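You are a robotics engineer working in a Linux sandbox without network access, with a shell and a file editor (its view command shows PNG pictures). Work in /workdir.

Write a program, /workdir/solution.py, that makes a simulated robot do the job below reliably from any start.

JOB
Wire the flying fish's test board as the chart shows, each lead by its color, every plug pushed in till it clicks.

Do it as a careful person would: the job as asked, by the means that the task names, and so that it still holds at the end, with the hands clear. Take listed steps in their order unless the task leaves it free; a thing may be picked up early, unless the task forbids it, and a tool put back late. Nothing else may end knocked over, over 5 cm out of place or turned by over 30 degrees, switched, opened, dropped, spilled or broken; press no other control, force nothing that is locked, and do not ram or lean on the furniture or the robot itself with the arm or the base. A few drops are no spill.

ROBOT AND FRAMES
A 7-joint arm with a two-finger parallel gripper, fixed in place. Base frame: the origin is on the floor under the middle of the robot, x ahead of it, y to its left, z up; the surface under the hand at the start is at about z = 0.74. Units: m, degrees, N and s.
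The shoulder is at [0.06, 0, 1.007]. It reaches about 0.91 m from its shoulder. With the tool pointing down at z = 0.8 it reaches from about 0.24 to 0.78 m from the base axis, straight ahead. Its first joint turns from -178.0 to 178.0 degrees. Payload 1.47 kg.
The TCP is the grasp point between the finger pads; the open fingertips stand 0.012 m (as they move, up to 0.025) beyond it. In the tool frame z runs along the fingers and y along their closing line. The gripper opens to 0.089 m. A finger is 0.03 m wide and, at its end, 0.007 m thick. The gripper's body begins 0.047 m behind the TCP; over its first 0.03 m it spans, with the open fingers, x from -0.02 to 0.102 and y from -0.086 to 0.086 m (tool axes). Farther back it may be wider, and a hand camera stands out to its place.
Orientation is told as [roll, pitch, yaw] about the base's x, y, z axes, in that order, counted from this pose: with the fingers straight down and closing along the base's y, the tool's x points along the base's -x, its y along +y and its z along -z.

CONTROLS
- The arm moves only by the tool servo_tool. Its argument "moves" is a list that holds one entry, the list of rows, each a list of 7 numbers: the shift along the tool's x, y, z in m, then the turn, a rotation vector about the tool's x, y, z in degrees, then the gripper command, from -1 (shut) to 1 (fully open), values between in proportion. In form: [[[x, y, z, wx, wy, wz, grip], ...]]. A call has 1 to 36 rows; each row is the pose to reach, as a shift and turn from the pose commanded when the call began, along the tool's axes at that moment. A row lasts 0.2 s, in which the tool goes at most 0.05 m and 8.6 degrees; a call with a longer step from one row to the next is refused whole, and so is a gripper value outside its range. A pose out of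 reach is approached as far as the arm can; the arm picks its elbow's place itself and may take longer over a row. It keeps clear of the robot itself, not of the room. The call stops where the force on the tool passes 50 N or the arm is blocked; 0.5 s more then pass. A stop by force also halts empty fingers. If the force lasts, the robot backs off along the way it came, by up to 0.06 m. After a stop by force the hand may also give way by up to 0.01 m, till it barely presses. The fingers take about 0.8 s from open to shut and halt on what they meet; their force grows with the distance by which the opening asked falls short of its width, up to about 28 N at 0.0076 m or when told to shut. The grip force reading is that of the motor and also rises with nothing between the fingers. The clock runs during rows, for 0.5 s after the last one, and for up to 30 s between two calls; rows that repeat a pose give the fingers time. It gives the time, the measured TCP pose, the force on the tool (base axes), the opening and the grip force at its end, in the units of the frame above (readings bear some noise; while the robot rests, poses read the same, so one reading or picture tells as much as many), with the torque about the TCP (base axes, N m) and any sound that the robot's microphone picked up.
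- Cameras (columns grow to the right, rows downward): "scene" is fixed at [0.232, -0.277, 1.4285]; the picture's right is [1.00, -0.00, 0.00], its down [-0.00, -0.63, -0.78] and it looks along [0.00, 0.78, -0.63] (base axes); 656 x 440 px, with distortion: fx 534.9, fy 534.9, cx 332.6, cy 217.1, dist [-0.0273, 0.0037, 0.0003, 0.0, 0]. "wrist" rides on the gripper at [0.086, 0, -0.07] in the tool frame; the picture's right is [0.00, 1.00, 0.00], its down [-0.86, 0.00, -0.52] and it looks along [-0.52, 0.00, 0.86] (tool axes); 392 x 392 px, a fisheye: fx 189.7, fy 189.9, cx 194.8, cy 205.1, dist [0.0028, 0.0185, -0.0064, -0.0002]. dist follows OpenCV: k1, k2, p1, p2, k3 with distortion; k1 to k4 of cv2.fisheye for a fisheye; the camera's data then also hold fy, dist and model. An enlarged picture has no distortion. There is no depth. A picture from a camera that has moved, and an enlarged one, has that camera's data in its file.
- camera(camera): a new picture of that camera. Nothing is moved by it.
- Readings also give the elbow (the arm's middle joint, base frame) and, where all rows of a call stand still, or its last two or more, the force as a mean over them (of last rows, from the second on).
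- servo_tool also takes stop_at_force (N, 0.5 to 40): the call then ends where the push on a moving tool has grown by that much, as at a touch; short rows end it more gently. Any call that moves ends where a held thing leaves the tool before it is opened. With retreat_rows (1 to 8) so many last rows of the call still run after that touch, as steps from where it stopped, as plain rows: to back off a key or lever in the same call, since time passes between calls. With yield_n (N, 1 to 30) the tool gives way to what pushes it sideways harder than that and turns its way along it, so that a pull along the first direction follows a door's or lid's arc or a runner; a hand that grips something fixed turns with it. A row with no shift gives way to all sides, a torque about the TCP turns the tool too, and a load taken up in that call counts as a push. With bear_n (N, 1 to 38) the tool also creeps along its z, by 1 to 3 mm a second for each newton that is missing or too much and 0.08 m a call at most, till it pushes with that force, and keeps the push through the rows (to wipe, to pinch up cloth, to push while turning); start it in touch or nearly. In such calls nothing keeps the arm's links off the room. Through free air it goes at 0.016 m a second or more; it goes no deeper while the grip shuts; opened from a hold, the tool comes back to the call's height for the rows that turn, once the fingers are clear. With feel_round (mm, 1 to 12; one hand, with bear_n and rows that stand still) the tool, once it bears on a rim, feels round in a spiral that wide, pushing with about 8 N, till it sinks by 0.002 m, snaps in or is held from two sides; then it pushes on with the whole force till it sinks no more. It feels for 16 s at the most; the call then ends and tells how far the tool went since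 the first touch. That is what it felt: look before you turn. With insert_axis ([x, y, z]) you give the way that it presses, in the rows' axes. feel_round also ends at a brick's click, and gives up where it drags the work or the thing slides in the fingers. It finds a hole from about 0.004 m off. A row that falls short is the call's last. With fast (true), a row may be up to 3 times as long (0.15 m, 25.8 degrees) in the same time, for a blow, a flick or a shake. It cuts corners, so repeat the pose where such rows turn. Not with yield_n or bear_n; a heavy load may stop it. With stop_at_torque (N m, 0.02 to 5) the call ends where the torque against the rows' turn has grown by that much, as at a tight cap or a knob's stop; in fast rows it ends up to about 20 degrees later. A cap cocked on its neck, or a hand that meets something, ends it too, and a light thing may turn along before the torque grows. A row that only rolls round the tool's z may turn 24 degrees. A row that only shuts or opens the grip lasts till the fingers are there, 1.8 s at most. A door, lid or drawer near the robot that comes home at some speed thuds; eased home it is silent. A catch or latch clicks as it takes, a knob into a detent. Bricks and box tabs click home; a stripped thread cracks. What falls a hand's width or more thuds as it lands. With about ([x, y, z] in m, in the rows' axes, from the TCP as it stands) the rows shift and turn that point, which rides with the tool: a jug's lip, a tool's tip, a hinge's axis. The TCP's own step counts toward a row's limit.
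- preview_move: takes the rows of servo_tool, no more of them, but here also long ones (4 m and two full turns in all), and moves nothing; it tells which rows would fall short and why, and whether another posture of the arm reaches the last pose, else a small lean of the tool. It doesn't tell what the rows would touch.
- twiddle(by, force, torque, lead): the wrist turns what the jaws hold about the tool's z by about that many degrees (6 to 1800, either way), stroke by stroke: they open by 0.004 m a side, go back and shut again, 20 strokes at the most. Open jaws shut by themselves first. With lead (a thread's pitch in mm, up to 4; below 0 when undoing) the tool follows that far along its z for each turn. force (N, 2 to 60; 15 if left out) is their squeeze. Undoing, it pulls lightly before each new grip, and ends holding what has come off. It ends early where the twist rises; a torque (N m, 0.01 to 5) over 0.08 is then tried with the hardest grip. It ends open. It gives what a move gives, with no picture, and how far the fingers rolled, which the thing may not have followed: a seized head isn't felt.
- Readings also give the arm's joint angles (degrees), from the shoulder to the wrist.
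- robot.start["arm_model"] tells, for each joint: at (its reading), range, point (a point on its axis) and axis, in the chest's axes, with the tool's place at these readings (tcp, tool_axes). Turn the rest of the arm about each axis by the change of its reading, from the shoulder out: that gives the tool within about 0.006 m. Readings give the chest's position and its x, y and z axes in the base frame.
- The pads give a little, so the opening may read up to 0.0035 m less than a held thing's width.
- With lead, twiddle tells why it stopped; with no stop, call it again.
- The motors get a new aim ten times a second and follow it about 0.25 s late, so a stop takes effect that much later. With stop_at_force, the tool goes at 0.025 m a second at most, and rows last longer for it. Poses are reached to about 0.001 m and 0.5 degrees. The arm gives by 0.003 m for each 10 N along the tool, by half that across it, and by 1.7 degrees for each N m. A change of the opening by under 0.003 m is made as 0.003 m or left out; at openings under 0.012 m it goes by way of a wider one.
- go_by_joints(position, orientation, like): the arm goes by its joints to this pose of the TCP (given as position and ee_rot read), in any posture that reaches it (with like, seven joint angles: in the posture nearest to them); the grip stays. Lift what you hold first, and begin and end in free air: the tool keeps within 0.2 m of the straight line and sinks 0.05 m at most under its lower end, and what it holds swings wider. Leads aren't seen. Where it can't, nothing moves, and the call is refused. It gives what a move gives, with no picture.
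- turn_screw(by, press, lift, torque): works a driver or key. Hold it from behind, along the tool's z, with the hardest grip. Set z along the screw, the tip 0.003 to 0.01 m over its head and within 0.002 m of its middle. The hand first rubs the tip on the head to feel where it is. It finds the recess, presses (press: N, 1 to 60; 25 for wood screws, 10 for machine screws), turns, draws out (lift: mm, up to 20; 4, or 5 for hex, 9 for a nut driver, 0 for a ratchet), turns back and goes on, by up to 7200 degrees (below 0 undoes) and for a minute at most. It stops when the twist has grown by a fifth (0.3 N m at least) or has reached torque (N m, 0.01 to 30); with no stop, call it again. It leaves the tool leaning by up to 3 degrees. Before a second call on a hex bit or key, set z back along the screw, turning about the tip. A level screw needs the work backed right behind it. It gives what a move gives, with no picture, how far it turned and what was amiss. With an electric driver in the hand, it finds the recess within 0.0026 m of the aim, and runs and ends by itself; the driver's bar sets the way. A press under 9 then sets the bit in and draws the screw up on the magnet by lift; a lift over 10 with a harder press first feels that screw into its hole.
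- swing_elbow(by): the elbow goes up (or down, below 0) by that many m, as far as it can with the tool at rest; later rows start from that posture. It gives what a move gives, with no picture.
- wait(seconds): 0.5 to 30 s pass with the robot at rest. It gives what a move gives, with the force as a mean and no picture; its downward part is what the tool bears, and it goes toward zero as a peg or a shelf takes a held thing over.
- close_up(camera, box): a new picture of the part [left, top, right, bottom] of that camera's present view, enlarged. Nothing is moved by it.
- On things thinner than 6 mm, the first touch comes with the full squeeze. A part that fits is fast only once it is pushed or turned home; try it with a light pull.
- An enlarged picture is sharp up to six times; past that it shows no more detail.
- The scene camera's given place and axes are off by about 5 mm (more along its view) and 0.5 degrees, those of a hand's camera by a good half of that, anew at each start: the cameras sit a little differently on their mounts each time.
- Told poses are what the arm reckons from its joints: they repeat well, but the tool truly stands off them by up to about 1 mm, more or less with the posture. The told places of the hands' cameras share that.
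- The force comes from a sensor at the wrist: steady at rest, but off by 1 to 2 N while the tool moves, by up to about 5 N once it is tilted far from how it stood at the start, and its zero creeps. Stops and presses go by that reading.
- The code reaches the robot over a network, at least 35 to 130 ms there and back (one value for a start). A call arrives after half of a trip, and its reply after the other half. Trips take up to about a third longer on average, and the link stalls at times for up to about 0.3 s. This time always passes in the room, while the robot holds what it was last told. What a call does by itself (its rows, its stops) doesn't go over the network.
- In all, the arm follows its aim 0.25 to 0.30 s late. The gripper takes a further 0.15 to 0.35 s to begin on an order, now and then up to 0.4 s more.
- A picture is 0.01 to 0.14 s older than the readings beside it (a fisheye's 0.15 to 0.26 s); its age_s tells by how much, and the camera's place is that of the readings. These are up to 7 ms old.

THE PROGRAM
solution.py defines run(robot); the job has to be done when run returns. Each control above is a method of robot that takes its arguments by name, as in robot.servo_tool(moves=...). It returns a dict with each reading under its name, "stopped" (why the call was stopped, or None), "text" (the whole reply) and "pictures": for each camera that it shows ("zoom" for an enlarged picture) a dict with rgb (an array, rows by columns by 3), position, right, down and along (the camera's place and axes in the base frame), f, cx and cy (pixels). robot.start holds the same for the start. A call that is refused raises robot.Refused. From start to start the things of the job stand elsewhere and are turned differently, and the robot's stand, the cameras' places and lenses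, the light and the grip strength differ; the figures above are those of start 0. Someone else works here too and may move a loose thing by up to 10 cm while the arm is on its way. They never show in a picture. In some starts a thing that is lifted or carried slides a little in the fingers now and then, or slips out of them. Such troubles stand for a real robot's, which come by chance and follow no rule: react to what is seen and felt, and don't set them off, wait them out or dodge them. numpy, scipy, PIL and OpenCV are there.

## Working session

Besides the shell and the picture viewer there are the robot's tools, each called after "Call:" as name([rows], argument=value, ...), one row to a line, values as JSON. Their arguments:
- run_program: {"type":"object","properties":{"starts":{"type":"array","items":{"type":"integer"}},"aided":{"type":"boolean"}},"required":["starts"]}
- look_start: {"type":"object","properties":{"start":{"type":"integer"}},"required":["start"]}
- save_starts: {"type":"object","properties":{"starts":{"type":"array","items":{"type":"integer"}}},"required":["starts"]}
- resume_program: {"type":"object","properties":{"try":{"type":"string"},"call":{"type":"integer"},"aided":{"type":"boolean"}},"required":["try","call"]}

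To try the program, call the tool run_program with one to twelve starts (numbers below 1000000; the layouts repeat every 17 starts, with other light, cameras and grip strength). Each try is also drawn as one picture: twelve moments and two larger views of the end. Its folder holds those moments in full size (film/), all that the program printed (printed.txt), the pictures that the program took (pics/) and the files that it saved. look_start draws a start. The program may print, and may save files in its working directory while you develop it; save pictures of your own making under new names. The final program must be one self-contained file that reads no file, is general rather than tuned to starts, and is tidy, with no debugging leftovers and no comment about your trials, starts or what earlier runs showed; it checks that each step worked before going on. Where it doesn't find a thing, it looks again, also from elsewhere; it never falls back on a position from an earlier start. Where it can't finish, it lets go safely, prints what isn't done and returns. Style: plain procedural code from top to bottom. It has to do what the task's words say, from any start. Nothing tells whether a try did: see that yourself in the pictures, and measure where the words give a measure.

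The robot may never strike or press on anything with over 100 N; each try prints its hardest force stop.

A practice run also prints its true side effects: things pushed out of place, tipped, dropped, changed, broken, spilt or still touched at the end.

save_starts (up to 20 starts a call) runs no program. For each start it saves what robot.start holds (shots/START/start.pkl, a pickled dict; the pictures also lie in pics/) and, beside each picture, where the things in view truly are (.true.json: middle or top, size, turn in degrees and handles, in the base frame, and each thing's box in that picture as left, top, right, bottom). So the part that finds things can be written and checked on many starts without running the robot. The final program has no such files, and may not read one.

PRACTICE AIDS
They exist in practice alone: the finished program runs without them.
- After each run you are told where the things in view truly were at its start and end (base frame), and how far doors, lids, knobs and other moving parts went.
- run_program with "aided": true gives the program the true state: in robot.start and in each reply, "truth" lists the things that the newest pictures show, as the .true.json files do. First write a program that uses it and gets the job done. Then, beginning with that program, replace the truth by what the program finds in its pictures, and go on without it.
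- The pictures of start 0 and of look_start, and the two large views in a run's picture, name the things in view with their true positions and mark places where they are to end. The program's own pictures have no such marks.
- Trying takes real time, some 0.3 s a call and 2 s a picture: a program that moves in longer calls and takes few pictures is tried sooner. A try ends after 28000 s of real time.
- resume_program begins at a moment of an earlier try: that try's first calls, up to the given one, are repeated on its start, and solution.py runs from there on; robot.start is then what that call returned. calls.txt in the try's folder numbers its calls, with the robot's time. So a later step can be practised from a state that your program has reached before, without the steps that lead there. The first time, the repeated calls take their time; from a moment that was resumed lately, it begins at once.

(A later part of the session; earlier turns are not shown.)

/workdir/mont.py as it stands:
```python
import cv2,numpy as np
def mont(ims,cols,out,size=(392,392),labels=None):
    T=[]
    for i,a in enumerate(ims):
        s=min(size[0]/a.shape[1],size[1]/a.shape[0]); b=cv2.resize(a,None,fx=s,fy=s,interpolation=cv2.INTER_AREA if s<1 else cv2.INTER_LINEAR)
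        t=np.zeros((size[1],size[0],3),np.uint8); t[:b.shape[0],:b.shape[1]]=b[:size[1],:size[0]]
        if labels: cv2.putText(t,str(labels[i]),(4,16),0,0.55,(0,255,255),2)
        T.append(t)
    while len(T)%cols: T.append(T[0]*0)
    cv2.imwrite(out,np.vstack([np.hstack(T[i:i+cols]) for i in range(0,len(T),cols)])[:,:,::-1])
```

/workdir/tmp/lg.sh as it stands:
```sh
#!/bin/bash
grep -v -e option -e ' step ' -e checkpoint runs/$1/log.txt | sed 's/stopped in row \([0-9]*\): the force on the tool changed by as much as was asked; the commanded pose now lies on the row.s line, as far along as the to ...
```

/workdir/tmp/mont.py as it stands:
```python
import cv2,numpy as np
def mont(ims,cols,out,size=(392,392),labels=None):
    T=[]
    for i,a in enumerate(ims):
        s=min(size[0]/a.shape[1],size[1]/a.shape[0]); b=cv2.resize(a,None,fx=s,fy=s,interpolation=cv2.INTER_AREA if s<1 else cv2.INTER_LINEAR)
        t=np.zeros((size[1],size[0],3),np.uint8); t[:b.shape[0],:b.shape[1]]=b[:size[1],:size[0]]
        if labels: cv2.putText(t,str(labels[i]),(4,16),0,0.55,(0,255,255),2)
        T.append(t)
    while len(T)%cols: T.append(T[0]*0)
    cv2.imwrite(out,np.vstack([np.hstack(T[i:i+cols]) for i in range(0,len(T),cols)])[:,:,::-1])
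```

```bash
cd /workdir && tmp/lg.sh 014_start4 190 | grep -v -e found -e 'socket [A-Z 0-9]* True'
```

```text
    5 c3   board {origin:[0.4863 0.5150 0.740], angle:-45.4} 0.792
   34 c28  table 0.740
   53 c47  calibrated {origin:[0.4814 0.5169 0.740], angle:-45.0} [0.0001 0.0002 -0.0002 -0.0023 0.0076 0.0021] 43 10
   62 c53  TAKE red BATTERY 2.2
   70 c57     fit red [-0.0742 -0.1389 0.0072] [0.974 -0.1582 -0.1607] score 1.450 filled 1.000 [0.3219 0.2269] err [-0.0014 -0.0007 0.0033] tilt 90
   70 c57     plan {cost:1.946, yaw:-189.2, lean:[0 -9.2 0.0000], opening:0.0220, flat:False, off:[0.0000 0.0000 0.0000]}
   83 c66     down [-0.0023 -0.0100 0.0398] False [-0.3000 0.1000 -0.1000]
   85 c68     FAILED
   92 c74  TAKE green LAMP 0.4659
  101 c78     fit green [0.3456 -0.0859 0.0053] [0.5434 -0.839 -0.0219] score 1.443 filled 1.000 [0.4332 0.2516] err [-0.0010 0.0010 -0.0005] tilt 90
  101 c78     plan {cost:0.1516, yaw:-237.1, lean:[0 0.0000 0.0000], opening:0.0220, flat:True, off:[0.0000 0.0000 0.0000]}
  107 c82     down [0.0000 -0.0006 0.0001] True [-0.6000 0.1000 0.3000]
  108 c83     width 0.0123 [-0.2000 0.1000 -0.2000]
  108 c84     in hand [21.5 -1.006 16.8] tip 0.5193 filled 1.000 edges 0.3022 err [-0.0007 0.0010 0.0020] tilt 90
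  117 c88     in hand [20.3 0.877 19.5] tip -0.845 filled 1.000 edges 0.4979 err [-0.0011 0.0003 -0.0005] tilt 91
  133 c105    CLICK LAMP [-1.589 -0.817 -2.6]
  143 c114 TAKE green RECEIVER 3 46.0
  143 c114    drag green [0.3030 -0.0850 0.0250] to [0.3400 -0.2400 0.0060] {yaw:-195.0, length:0.0890, cost:-0.844}
  157 c119    down [-0.0004 0.0003 0.0004] True [-0.5000 0.2000 0.4000]
  159 c120    pinched True 0.0021
  162 c122    dragged TOUCH3 0.0021 [1.900 0.6000 -0.3000]
  174 c132 TAKE green RECEIVER 3 46.0
  174 c132    drag green [0.2420 -0.0520 0.0250] to [0.2500 -0.2400 0.0060] {yaw:-175.0, length:0.0820, cost:-0.898}
  188 c137    down [0.0002 -0.0002 0.0003] True [-0.3000 0.3000 0.4000]
  189 c138    pinched True 0.0029
  199 c140    dragged TOUCH19 0.0025 [0.5000 0.3000 0.2000]
  211 c150 TAKE black RECEIVER PWR 0.0000
  218 c154    fit black [-0.1601 -0.1182 0.0106] [-0.6529 0.748 0.1212] score 1.407 filled 1.000 [0.4567 0.2776] err [-0.0015 -0.0008 0.0031] tilt 90
  218 c154    plan {cost:0.0000, yaw:-48.9, lean:[0 7.0 0.0000], opening:0.0220, flat:True, off:[0.0000 0.0000 0.0000]}
  224 c159    down [0.0063 -0.0701 0.0846] False [-0.4000 0.3000 0.0000]
  226 c161    FAILED
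  233 c167 TAKE green RECEIVER 3 46.0
  233 c167    drag green [0.2470 -0.2100 0.0250] to [0.1300 -0.1600 0.0060] {yaw:-185.0, length:0.0910, cost:-0.794}
  246 c172    down [0.0002 0.0003 0.0078] True [-0.5000 0.4000 -0.1000]
  246 c172    pinched False 0.0181
  252 c179    fit green [0.3031 -0.1033 0.0030] [0.874 0.4865 0.0025] score 1.425 filled 1.000 [0.3095 0.1905] err [-0.0008 0.0001 -0.0030] tilt 90
  252 c179    plan {cost:116.1, yaw:-150.9, lean:[0 0.0000 0.0000], opening:0.0195, flat:True, off:[-0.0320 -0.0012 0.0001]}
  252 c179    FAILED
  259 c185 TAKE green RECEIVER 3 56.0
  259 c185    drag green [0.2460 -0.2100 0.0250] to [0.1300 -0.1600 0.0060] {yaw:-185.0, length:0.0910, cost:-0.0877}
  274 c190    down [0.0005 0.0005 0.0001] True [-0.3000 0.1000 0.4000]
  275 c191    pinched True 0.0029
  280 c193    dragged TOUCH6 0.0029 [2.7 0.3000 -0.1000]
  292 c203 TAKE yellow POD 12.0
  302 c207    fit yellow [0.2456 -0.1760 0.0050] [-0.957 -0.2884 -0.0194] score 1.377 filled 1.000 [0.4531 0.2474] err [-0.0023 -0.0012 -0.0008] tilt 90
  302 c207    plan {cost:12.3, yaw:16.8, lean:[0 0.0000 0.0000], opening:0.0195, flat:True, off:[0.0180 0.0012 0.0003]}
  309 c211    down [0.0001 -0.0000 -0.0003] True [-0.4000 0.4000 0.700]
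  312 c213    slid [-0.0005 0.0004 -0.0002] False [-0.3000 0.5000 -0.1000]
  313 c214    width 0.0123 [-0.2000 0.5000 -0.1000]
  324 c218    in hand [23.3 1.015 18.9] tip -0.2332 filled 1.000 edges 0.5853 err [-0.0001 0.0003 0.0001] tilt 90
  336 c231    CLICK POD [-0.904 -0.4464 -1.653]
  345 c239 TAKE green RECEIVER 3 0.0000
  357 c244    fit green [0.3133 -0.1533 0.0073] [-0.740 -0.6712 -0.0375] score 1.431 filled 1.000 [0.4202 0.2289] err [-0.0030 -0.0005 0.0017] tilt 89
  357 c244    plan {cost:0.0000, yaw:-317.8, lean:[0 0.0000 0.0000], opening:0.0220, flat:True, off:[0.0000 0.0000 0.0000]}
  364 c248    down [0.0005 -0.0003 0.0006] True [-0.3000 0.4000 0.5000]
  365 c249    width 0.0123 [0.0000 0.4000 0.0000]
  365 c250    in hand [21.8 -0.2949 16.8] tip 1.169 filled 1.000 edges 0.4062 err [-0.0021 -0.0009 0.0026] tilt 89
  378 c254    in hand [23.7 0.932 17.7] tip 0.4114 filled 1.000 edges 0.5085 err [0.0000 0.0003 0.0014] tilt 89
  412 c292    no click RECEIVER 3
  419 c299    in hand [23.5 0.900 17.6] tip 0.6603 filled 1.000 edges 0.4896 err [-0.0002 -0.0001 0.0007] tilt 90
  452 c337    no click RECEIVER 3
  459 c344    in hand [23.6 0.929 17.9] tip 0.6266 filled 1.000 edges 0.4856 err [0.0000 0.0003 0.0005] tilt 90
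  493 c382    no click RECEIVER 3
  500 c389    in hand [22.9 0.805 19.3] tip -2.5 filled 1.000 edges 0.4674 err [-0.0006 -0.0002 -0.0003] tilt 88
  513 c403    CLICK RECEIVER 3 [-1.396 -1.355 -3.5]
  523 c411 TAKE yellow RECEIVER 1 0.0000
  532 c415    fit yellow [0.2718 -0.2053 0.0088] [-0.977 0.2107 -0.0291] score 1.449 filled 1.000 [0.3955 0.2353] err [-0.0016 -0.0020 0.0031] tilt 90
  532 c415    plan {cost:0.0000, yaw:-12.2, lean:[0 0.0000 0.0000], opening:0.0220, flat:False, off:[0.0000 0.0000 0.0000]}
  539 c419    down [0.0000 -0.0004 0.0002] False [-0.5000 0.0000 -0.2000]
  540 c420    width 0.0123 [-0.5000 -0.1000 -0.2000]
  556 c424    in hand [22.9 0.737 22.6] tip -1.601 filled 1.000 edges 0.5518 err [-0.0015 -0.0002 -0.0013] tilt 90
  557 c425    put down at [0.0660 -0.1000 0.0060]
  567 c430    FAILED
  574 c437 TAKE yellow RECEIVER 1 0.0000
  582 c441    fit yellow [0.0498 -0.0869 0.0049] [-0.1059 0.994 -0.0281] score 1.449 filled 1.000 [0.4145 0.2338] err [-0.0009 -0.0026 -0.0008] tilt 90
  582 c441    plan {cost:0.0000, yaw:-83.9, lean:[0 0.0000 0.0000], opening:0.0220, flat:True, off:[0.0000 0.0000 0.0000]}
  589 c445    down [0.0005 0.0003 -0.0002] True [-0.5000 0.0000 -0.1000]
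  590 c446    width 0.0123 [-0.4000 0.0000 -0.4000]
  590 c447    in hand [24.6 1.799 12.6] tip 6.7 filled 1.000 edges 0.3458 err [0.0038 -0.0008 0.0040] tilt 90
  596 c450    in hand [21.8 0.907 18.9] tip -0.954 filled 1.000 edges 0.4303 err [-0.0004 0.0001 -0.0002] tilt 90
  597 c451    put down at [0.0660 -0.1000 0.0060]
  607 c456    FAILED
  614 c463 TAKE yellow RECEIVER 1 40.0
  621 c467    fit yellow [0.0512 -0.0868 0.0063] [-0.0739 0.997 -0.0343] score 1.451 filled 1.000 [0.4052 0.2414] err [-0.0018 -0.0021 0.0007] tilt 90
  621 c467    plan {cost:0.0000, yaw:-85.8, lean:[0 0.0000 0.0000], opening:0.0220, flat:True, off:[0.0000 0.0000 0.0000]}
  628 c471    down [-0.0003 -0.0000 -0.0002] True [-0.4000 0.1000 -0.3000]
  630 c472    width 0.0123 [-0.4000 0.1000 -0.700]
  630 c473    in hand [24.5 1.768 14.2] tip 4.8 filled 1.000 edges 0.3742 err [0.0023 -0.0014 0.0032] tilt 90
  636 c476    in hand [23.2 1.158 17.8] tip 0.4494 filled 1.000 edges 0.4703 err [0.0006 -0.0003 0.0009] tilt 90
  637 c477    put down at [0.0650 -0.1000 0.0060]
  646 c482    FAILED
  653 c489 TAKE yellow RECEIVER 1 66.0
  653 c489    drag yellow [0.1240 -0.1380 0.0250] to [0.1700 -0.1700 0.0060] {yaw:-75.0, length:0.0600, cost:-0.969}
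  667 c494    down [0.0002 -0.0005 0.0000] True [-0.2000 0.0000 -0.3000]
  668 c495    pinched True 0.0029
  673 c497    dragged None 0.0029 [-0.5000 0.1000 -0.700]
  685 c507 TAKE yellow RECEIVER 1 0.0000
  692 c511    fit yellow [0.0991 -0.1135 0.0048] [-0.0224 1.000 -0.0204] score 1.432 filled 1.000 [0.4036 0.2313] err [-0.0014 -0.0024 -0.0009] tilt 90
  692 c511    plan {cost:0.0000, yaw:-88.7, lean:[0 0.0000 0.0000], opening:0.0220, flat:True, off:[0.0000 0.0000 0.0000]}
  700 c515    down [0.0003 0.0004 -0.0002] True [-0.6000 0.3000 -0.2000]
  701 c516    width 0.0123 [-0.3000 0.4000 -0.5000]
  701 c517    in hand [22.7 1.605 16.0] tip 2.6 filled 1.000 edges 0.3761 err [0.0010 -0.0014 0.0022] tilt 90
  709 c520    in hand [22.2 0.871 18.2] tip -0.3009 filled 1.000 edges 0.4301 err [-0.0001 -0.0004 0.0008] tilt 89
  710 c521    put down at [0.0650 -0.1000 0.0060]
  720 c526    FAILED
  727 c533 TAKE yellow RECEIVER 1 66.0
  727 c533    drag yellow [0.1050 -0.1300 0.0250] to [0.1600 -0.1500 0.0060] {yaw:-65.0, length:0.0410, cost:-0.900}
  740 c538    down [-0.0001 0.0003 -0.0002] True [-0.4000 0.6000 -0.4000]
  741 c539    pinched True 0.0029
  746 c541    dragged None 0.0029 [-0.3000 0.6000 -0.900]
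  758 c551 TAKE yellow RECEIVER 1 40.0
  766 c555    fit yellow [0.0995 -0.1158 0.0055] [-0.2223 0.975 -0.0293] score 1.451 filled 1.000 [0.3611 0.2108] err [-0.0003 -0.0019 -0.0001] tilt 90
  766 c555    plan {cost:0.0000, yaw:-77.2, lean:[0 0.0000 0.0000], opening:0.0220, flat:True, off:[0.0000 0.0000 0.0000]}
  773 c559    down [0.0002 0.0005 0.0000] True [-0.6000 0.1000 -0.5000]
  774 c560    width 0.0123 [-0.4000 0.3000 -0.800]
  782 c563    in hand [21.8 1.063 18.8] tip -0.934 filled 1.000 edges 0.4304 err [-0.0003 -0.0010 0.0007] tilt 89
  783 c564    put down at [0.0640 -0.1000 0.0060]
  793 c569    FAILED
```

```bash
cd /workdir && tmp/lg.sh 014_start11 190 | grep -v -e found -e 'socket [A-Z 0-9]* True'
```

```text
    4 c3   board {origin:[0.3449 0.5895 0.740], angle:-45.1} 0.794
   10 c5   table 0.740
   35 c25  calibrated {origin:[0.3411 0.5857 0.740], angle:-45.2} [-0.0007 0.0002 -0.0018 -0.0036 -0.0003 0.0015] 36 10
   43 c31  TAKE black RECEIVER PWR 0.0000
   53 c35     fit black [-0.1667 -0.0713 0.0061] [-0.978 0.2091 -0.0105] score 1.404 filled 1.000 [0.4746 0.2800] err [-0.0026 -0.0004 0.0000] tilt 90
   53 c35     plan {cost:0.0000, yaw:-12.1, lean:[0 0.0000 0.0000], opening:0.0220, flat:True, off:[0.0000 0.0000 0.0000]}
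   59 c39     down [0.0001 0.0002 0.0011] True [-0.1000 -0.4000 0.6000]
   61 c40     width 0.0125 [0.0000 -0.2000 -0.1000]
   61 c41     in hand [20.9 -0.729 20.8] tip -0.822 filled 1.000 edges 0.4360 err [-0.0028 0.0000 -0.0008] tilt 90
   72 c46     in hand [21.4 0.909 19.8] tip 0.6033 filled 1.000 edges 0.5343 err [-0.0009 -0.0014 -0.0002] tilt 90
   87 c62     CLICK RECEIVER PWR [-1.710 -1.226 0.839]
   97 c70  TAKE black SWITCH OUT 0.0000
  105 c74     fit black [-0.1231 -0.1093 0.0045] [-0.6198 0.785 -0.0116] score 1.424 filled 1.000 [0.4909 0.2750] err [-0.0022 -0.0013 -0.0015] tilt 90
  105 c74     plan {cost:0.0000, yaw:-51.7, lean:[0 0.0000 0.0000], opening:0.0220, flat:True, off:[0.0000 0.0000 0.0000]}
  112 c78     down [-0.0000 0.0001 0.0009] True [0.0000 0.1000 0.4000]
  114 c79     width 0.0125 [-0.1000 0.1000 0.2000]
  114 c80     in hand [20.3 -0.2993 20.5] tip -0.1814 filled 1.000 edges 0.4960 err [-0.0022 -0.0002 -0.0008] tilt 90
  121 c83     in hand [21.2 0.984 20.6] tip -0.2373 filled 1.000 edges 0.4809 err [-0.0017 -0.0011 -0.0006] tilt 90
  137 c100    CLICK SWITCH OUT [-1.552 -1.584 -0.0650]
  146 c108 TAKE yellow RECEIVER 1 0.0000
  154 c112    fit yellow [0.2197 -0.1424 0.0061] [-0.841 0.5399 -0.0353] score 1.458 filled 1.000 [0.4439 0.2478] err [-0.0028 -0.0005 0.0003] tilt 90
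  154 c112    plan {cost:0.0000, yaw:-32.7, lean:[0 0.0000 0.0000], opening:0.0220, flat:True, off:[0.0000 0.0000 0.0000]}
  161 c116    down [0.0005 0.0000 0.0006] True [-0.2000 -0.4000 0.4000]
  162 c117    width 0.0125 [-0.2000 -0.1000 0.2000]
  162 c118    in hand [22.3 -0.3789 19.0] tip 1.047 filled 1.000 edges 0.4573 err [-0.0019 -0.0003 0.0000] tilt 90
  173 c121    put down at [0.0960 -0.1000 0.0060]
  182 c126    FAILED
  190 c133 TAKE yellow RECEIVER 1 0.0000
  198 c137    fit yellow [0.0871 -0.0813 0.0057] [0.2048 0.977 -0.0524] score 1.445 filled 1.000 [0.3758 0.2367] err [-0.0017 -0.0022 0.0001] tilt 90
  198 c137    plan {cost:0.0000, yaw:-101.8, lean:[0 0.0000 0.0000], opening:0.0220, flat:True, off:[0.0000 0.0000 0.0000]}
  205 c141    down [-0.0004 0.0005 0.0008] True [-0.6000 -0.700 0.700]
  206 c142    width 0.0125 [-0.2000 -1.000 0.4000]
  212 c145    in hand [20.8 0.959 19.9] tip 0.3575 filled 1.000 edges 0.5280 err [-0.0013 -0.0012 -0.0006] tilt 90
  227 c161    CLICK RECEIVER 1 [-1.759 -1.709 0.6427]
  237 c169 TAKE yellow POD 34.6
  244 c173    fit yellow [0.1885 -0.0669 0.0061] [0.5780 0.816 -0.0175] score 1.449 filled 1.000 [0.5017 0.3097] err [-0.0008 -0.0034 0.0001] tilt 90
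  244 c173    plan {cost:85.1, yaw:-125.3, lean:[0 0.0000 0.0000], opening:0.0250, flat:True, off:[0.0000 -0.0015 0.0000]}
  244 c173    FAILED
  251 c179 TAKE yellow POD 56.0
  251 c179    drag yellow [0.1950 -0.1250 0.0250] to [0.2600 -0.1600 0.0060] {yaw:-145.2, length:0.0330, cost:-0.2537}
  265 c184    down [0.0003 0.0003 0.0009] True [0.0000 -0.1000 -0.2000]
  266 c185    pinched True 0.0029
  271 c187    dragged None 0.0029 [-0.4000 0.2000 -0.5000]
  283 c197 TAKE yellow POD 0.0559
  291 c201    fit yellow [0.2760 -0.1019 0.0071] [0.929 0.3692 -0.0323] score 1.445 filled 1.000 [0.4276 0.2594] err [0.0003 -0.0023 0.0014] tilt 90
  291 c201    plan {cost:0.0000, yaw:-158.3, lean:[0 0.0000 0.0000], opening:0.0220, flat:True, off:[0.0000 0.0000 0.0000]}
  298 c205    down [0.0001 0.0000 0.0009] True [-0.2000 -0.1000 0.800]
  300 c206    width 0.0125 [0.1000 -0.2000 0.5000]
  305 c209    in hand [20.0 0.954 20.3] tip 0.2711 filled 1.000 edges 0.4678 err [-0.0013 -0.0011 -0.0006] tilt 90
  319 c224    CLICK POD [-1.584 0.3539 0.1276]
  329 c232 TAKE blue RECEIVER 2 0.0000
  336 c236    fit blue [0.1022 -0.1568 0.0071] [0.935 -0.3538 -0.0154] score 1.429 filled 1.000 [0.3972 0.2266] err [0.0011 -0.0011 0.0012] tilt 90
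  336 c236    plan {cost:0.0000, yaw:-200.7, lean:[0 0.0000 0.0000], opening:0.0220, flat:True, off:[0.0000 0.0000 0.0000]}
  343 c240    down [-0.0002 0.0004 0.0008] True [-0.2000 -0.1000 0.1000]
  344 c241    width 0.0125 [-0.1000 0.0000 -0.2000]
  351 c244    in hand [19.1 1.090 20.5] tip 0.5383 filled 1.000 edges 0.4724 err [-0.0015 -0.0015 -0.0012] tilt 90
  366 c259    CLICK RECEIVER 2 [-1.318 -1.743 -0.1871]
  376 c267 TAKE blue TAIL 0.0000
  383 c271    fit blue [0.1171 -0.2113 0.0066] [0.843 -0.5379 -0.0193] score 1.445 filled 1.000 [0.4234 0.2595] err [0.0002 -0.0006 0.0007] tilt 90
  383 c271    plan {cost:0.0000, yaw:-212.5, lean:[0 0.0000 0.0000], opening:0.0220, flat:True, off:[0.0000 0.0000 0.0000]}
  390 c275    down [0.0004 0.0003 0.0008] True [-0.1000 0.1000 0.5000]
  392 c276    width 0.0125 [0.2000 0.1000 -0.1000]
  402 c279    in hand [18.8 1.145 20.3] tip 0.4060 filled 1.000 edges 0.4601 err [-0.0010 -0.0017 -0.0006] tilt 90
  418 c296    CLICK TAIL [-1.394 -1.350 0.0234]
  428 c304 TAKE red BATTERY 9.5
  435 c308    fit red [-0.0437 -0.1516 0.0062] [0.725 -0.6884 -0.0221] score 1.404 filled 1.000 [0.4182 0.2504] err [0.0007 0.0001 0.0003] tilt 90
  435 c308    plan {cost:9.7, yaw:-223.5, lean:[0 0.0000 0.0000], opening:0.0195, flat:True, off:[0.0120 0.0012 0.0003]}
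  442 c312    down [0.0003 0.0004 0.0008] True [0.0000 0.1000 0.1000]
  444 c314    slid [0.0003 -0.0001 -0.0002] False [-0.2000 0.3000 0.0000]
  446 c315    width 0.0125 [-0.3000 0.2000 -0.3000]
  454 c317    carry stopped TOUCH14 [2.2 -0.3000 -0.6000] 0.0125 [0.0144 -0.0425 -0.0009]
  454 c317    put down at [-0.1550 -0.1000 0.0060]
  462 c322    FAILED
  469 c329 TAKE red BATTERY 0.0000
  477 c333    fit red [-0.1417 -0.0830 0.0035] [0.977 0.2111 -0.0176] score 1.442 filled 1.000 [0.4110 0.2215] err [0.0007 -0.0003 -0.0025] tilt 90
  477 c333    plan {cost:0.0000, yaw:-167.8, lean:[0 0.0000 0.0000], opening:0.0220, flat:True, off:[0.0000 0.0000 0.0000]}
  484 c337    down [-0.0003 0.0004 0.0007] True [0.0000 0.0000 0.3000]
  486 c338    width 0.0125 [-0.3000 0.0000 -0.1000]
  491 c341    in hand [19.8 0.835 20.1] tip 0.2383 filled 1.000 edges 0.5471 err [-0.0010 -0.0016 -0.0001] tilt 90
  512 c364    CLICK BATTERY [-1.380 -2.2 0.4674]
```

```bash
cd /workdir && cat > tmp/t13.py <<'E'
exec(open('tmp/load.py').read())
for run in ('014_start4','014_start11'):
  for fn in sorted(glob.glob('runs/%s/d*.pkl'%run))[:22]:
    d=pickle.load(open(fn,'rb')); n=d['now']
    print(fn[-16:],n['time'],n['position'],n['ee_rot'],n['joint angles'],n['elbow'])
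E
python3 tmp/t13.py; head -30 runs/014_start4/calls.txt | tr '\n' ';'
```

```text
/d001_survey.pkl 61.6 [0.2883, 0.4626, 0.9704] [-0.4, 0.3, -135.5] [175.3, -37.2, -94.3, 103.9, -38.2, 75.9, 45.9] [0.244, 0.0369, 1.238]
d002_inspect.pkl 69.9 [0.243, 0.4465, 0.8565] [0.2, 0.0, 166.6] [175.4, -56.7, -92.3, 118.1, -60.7, 73.5, 121.7] [0.31, 0.0319, 1.166]
/d003_survey.pkl 91.7 [0.5968, 0.1506, 0.97] [0.1, 0.1, -135.4] [140.4, -71.9, -75.4, 89.7, -71.5, 103.8, 10.1] [0.3037, -0.1361, 1.1098]
d004_inspect.pkl 100.7 [0.6212, 0.2773, 0.8553] [0.1, 0.1, 123.4] [160.6, -73.2, -94.7, 79.5, -72.6, 88.7, 115.8] [0.3428, -0.0439, 1.088]
t4/d005_hand.pkl 108.4 [0.6535, 0.2287, 0.765] [-0.2, -0.2, 122.7] [156.9, -80.5, -100.5, 79.0, -78.5, 81.5, 111.4] [0.348, -0.066, 1.0461]
t4/d006_hand.pkl 117.2 [0.676, 0.2166, 0.8148] [0.2, -0.1, -134.9] [159.0, -79.8, -94.8, 71.7, -79.0, 88.8, 5.0] [0.349, -0.0551, 1.0552]
/d007_survey.pkl 143.2 [0.2862, 0.4626, 0.9704] [-0.2, 0.0, -135.1] [175.4, -41.9, -91.2, 103.3, -42.7, 79.2, 48.6] [0.2601, 0.0369, 1.2239]
/d008_survey.pkl 173.9 [0.2889, 0.462, 0.9695] [0.2, -0.1, -135.1] [175.7, -39.6, -93.1, 103.3, -40.7, 78.1, 47.0] [0.252, 0.0379, 1.2311]
/d009_survey.pkl 210.6 [0.2889, 0.4617, 0.9705] [0.0, 0.1, -135.2] [175.3, -40.6, -92.0, 103.4, -41.7, 78.5, 47.7] [0.256, 0.0362, 1.2281]
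d010_inspect.pkl 218.2 [0.3008, 0.4545, 0.8565] [-0.2, 0.0, -50.9] [175.4, -66.0, -90.7, 110.2, -67.4, 81.4, -25.4] [0.331, 0.031, 1.1249]
/d011_survey.pkl 233.1 [0.598, 0.1526, 0.9696] [0.0, -0.1, -135.0] [138.9, -47.1, -97.3, 91.4, -46.9, 83.9, -0.1] [0.2592, -0.105, 1.202]
d012_inspect.pkl 252.4 [0.5524, 0.1885, 0.856] [-0.1, -0.1, -150.2] [139.2, -48.3, -104.3, 108.9, -51.6, 67.1, 24.7] [0.2651, -0.11, 1.1919]
/d013_survey.pkl 259.2 [0.2871, 0.4625, 0.9702] [0.1, 0.1, -135.2] [175.5, -41.6, -91.4, 103.3, -42.7, 79.2, 48.6] [0.259, 0.037, 1.2251]
/d014_survey.pkl 292.2 [0.2878, 0.4627, 0.9716] [-0.1, 0.2, -135.1] [175.5, -38.0, -93.7, 103.5, -39.1, 76.9, 46.2] [0.2469, 0.0378, 1.236]
d015_inspect.pkl 302.0 [0.6091, 0.2333, 0.8563] [-0.3, -0.2, 12.5] [151.2, -73.6, -91.6, 88.8, -73.9, 88.9, -132.9] [0.332, -0.0889, 1.0879]
t4/d016_hand.pkl 323.6 [0.6222, 0.2693, 0.8149] [0.1, 0.2, -135.2] [160.2, -68.7, -105.5, 82.9, -66.5, 78.2, 13.0] [0.339, -0.046, 1.0998]
/d017_survey.pkl 345.4 [0.2893, 0.4633, 0.9722] [-0.3, 0.1, -135.3] [175.4, -43.7, -90.2, 102.6, -44.3, 80.5, 49.4] [0.266, 0.036, 1.219]
d018_inspect.pkl 356.6 [0.6547, 0.238, 0.8565] [0.1, 0.0, 42.7] [174.8, -46.6, -140.1, 77.9, -30.4, 66.4, 175.3] [0.3029, 0.012, 1.1789]
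t4/d019_hand.pkl 365.2 [0.6105, 0.2007, 0.7656] [-0.2, 0.3, 42.6] [173.4, -42.4, -148.5, 98.1, -28.7, 47.9, 175.4] [0.292, 0.001, 1.1933]
t4/d020_hand.pkl 377.9 [0.5135, 0.3789, 0.8152] [-0.1, -0.1, -134.8] [171.0, -58.8, -111.8, 93.2, -57.7, 69.8, 26.9] [0.325, 0.0069, 1.142]
t4/d021_hand.pkl 418.8 [0.5135, 0.3786, 0.8154] [-0.1, 0.1, -134.8] [166.7, -84.6, -87.0, 91.7, -84.4, 92.8, 33.5] [0.3559, -0.0159, 1.038]
t4/d022_hand.pkl 459.1 [0.5134, 0.3791, 0.8156] [-0.1, 0.0, -135.1] [166.9, -85.7, -85.9, 91.5, -85.5, 94.0, 33.8] [0.356, -0.0149, 1.0319]
/d001_survey.pkl 43.4 [0.1035, 0.5749, 0.9697] [-0.1, 0.1, -135.2] [108.9, 22.8, -28.6, 89.7, 11.4, 70.3, 33.6] [0.0332, 0.1561, 1.2589]
d002_inspect.pkl 53.1 [0.2523, 0.6353, 0.8555] [0.0, 0.1, -12.3] [78.5, 45.4, -8.5, 69.9, 6.8, 65.2, -98.0] [0.116, 0.2389, 1.1758]
11/d003_hand.pkl 60.7 [0.1936, 0.6496, 0.7658] [0.0, 0.1, -12.3] [83.5, 52.1, -7.6, 73.3, 7.5, 55.1, -93.2] [0.0968, 0.261, 1.1461]
11/d004_hand.pkl 72.2 [0.2874, 0.5329, 0.8147] [0.0, 0.1, -135.1] [95.7, 36.1, -34.0, 99.9, 24.7, 51.6, 6.3] [0.068, 0.21, 1.2179]
/d005_survey.pkl 96.8 [0.455, 0.22, 0.9704] [0.1, 0.0, -135.4] [96.7, -8.1, -64.9, 120.0, -8.3, 63.7, -9.0] [0.1089, -0.0129, 1.3001]
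d006_inspect.pkl 105.2 [0.2277, 0.5308, 0.8555] [-0.1, 0.0, -51.8] [105.8, 28.8, -38.3, 104.4, 21.6, 54.4, -70.1] [0.043, 0.1799, 1.2439]
11/d007_hand.pkl 113.6 [0.1896, 0.5797, 0.7657] [0.0, 0.0, -51.7] [104.2, 43.9, -32.3, 96.0, 29.6, 48.9, -69.0] [0.029, 0.235, 1.1869]
11/d008_hand.pkl 120.8 [0.2316, 0.5887, 0.8149] [0.3, 0.2, -135.0] [109.7, 48.7, -48.4, 88.4, 39.6, 61.1, 6.3] [0.0151, 0.242, 1.1742]
/d009_survey.pkl 146.0 [0.4547, 0.2202, 0.9699] [0.1, 0.0, -135.2] [113.6, -19.9, -77.3, 119.5, -21.3, 66.5, 1.1] [0.142, -0.061, 1.2859]
d010_inspect.pkl 154.1 [0.4607, 0.2851, 0.8562] [0.0, 0.1, -33.5] [146.0, -45.5, -99.7, 117.4, -51.0, 64.6, -76.3] [0.2668, -0.0781, 1.206]
11/d011_hand.pkl 162.2 [0.413, 0.3183, 0.7653] [-0.4, -0.2, -32.8] [157.6, -50.0, -111.4, 122.3, -61.2, 55.0, -64.5] [0.298, -0.045, 1.181]
/d012_survey.pkl 190.5 [0.1035, 0.575, 0.9692] [-0.1, -0.2, -135.2] [122.7, 27.8, -47.4, 88.9, 21.3, 72.7, 27.4] [0.002, 0.1621, 1.25]
d013_inspect.pkl 197.6 [0.3305, 0.3881, 0.8562] [0.1, -0.3, -101.2] [105.7, 15.0, -52.1, 124.7, 15.9, 47.3, -35.3] [0.071, 0.1141, 1.282]
11/d014_hand.pkl 212.1 [0.3163, 0.505, 0.8153] [0.0, 0.3, -135.2] [102.3, 38.4, -46.0, 102.9, 33.8, 53.2, -3.3] [0.052, 0.214, 1.2142]
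/d015_survey.pkl 236.8 [0.4562, 0.221, 0.9715] [0.3, 0.1, -135.2] [112.1, -17.0, -76.8, 119.2, -18.5, 65.9, -1.1] [0.1352, -0.0499, 1.2908]
d016_inspect.pkl 243.8 [0.3813, 0.3381, 0.8561] [0.0, 0.0, -123.5] [159.3, -22.5, -109.9, 125.5, -28.1, 50.0, 10.4] [0.1981, 0.0011, 1.271]
/d017_survey.pkl 251.0 [0.103, 0.5754, 0.9691] [0.1, -0.2, -135.2] [121.3, 27.4, -45.4, 88.6, 20.1, 72.6, 28.2] [0.005, 0.163, 1.25]
/d018_survey.pkl 282.9 [0.1034, 0.5746, 0.97] [0.1, -0.1, -135.1] [116.5, 25.1, -38.6, 89.0, 16.2, 71.7, 30.5] [0.017, 0.159, 1.2549]
d019_inspect.pkl 291.3 [0.388, 0.2884, 0.8556] [0.1, -0.1, -157.5] [104.6, 7.2, -63.7, 133.0, 9.2, 44.4, 12.0] [0.0899, 0.07, 1.2949]
11/d020_hand.pkl 304.9 [0.481, 0.3378, 0.8148] [-0.1, -0.2, -135.3] [77.1, 32.2, -42.7, 109.7, 28.5, 49.4, -25.1] [0.1371, 0.1759, 1.2338]
/d021_survey.pkl 328.6 [0.1044, 0.5752, 0.9691] [0.2, -0.2, -135.3] [107.2, 23.0, -26.6, 89.0, 10.6, 70.8, 34.1] [0.036, 0.158, 1.2579]
d022_inspect.pkl 335.7 [0.2274, 0.4318, 0.8559] [0.2, -0.1, 159.9] [107.6, 9.9, -39.5, 127.2, 8.9, 45.7, 82.3] [0.065, 0.0959, 1.2891]
1 0.1 s camera;2 4.7 s servo_tool;3 4.7 s camera;4 6.0 s servo_tool;5 7.6 s servo_tool;6 9.2 s servo_tool;7 10.7 s servo_tool;8 11.9 s servo_tool;9 13.1 s servo_tool;10 14.3 s servo_tool;11 15.6 s servo_tool;12 16.8 s servo_tool;13 18.0 s servo_tool;14 19.3 s servo_tool;15 20.5 s servo_tool;16 21.5 s servo_tool;17 22.5 s servo_tool;18 23.5 s servo_tool;19 24.6 s servo_tool;20 25.6 s servo_tool;21 26.6 s servo_tool;22 27.6 s servo_tool;23 28.7 s servo_tool;24 29.7 s servo_tool;25 30.7 s servo_tool;26 31.7 s servo_tool;27 32.8 s servo_tool;28 33.8 s servo_tool;29 34.6 s servo_tool;30 34.7 s camera;
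```

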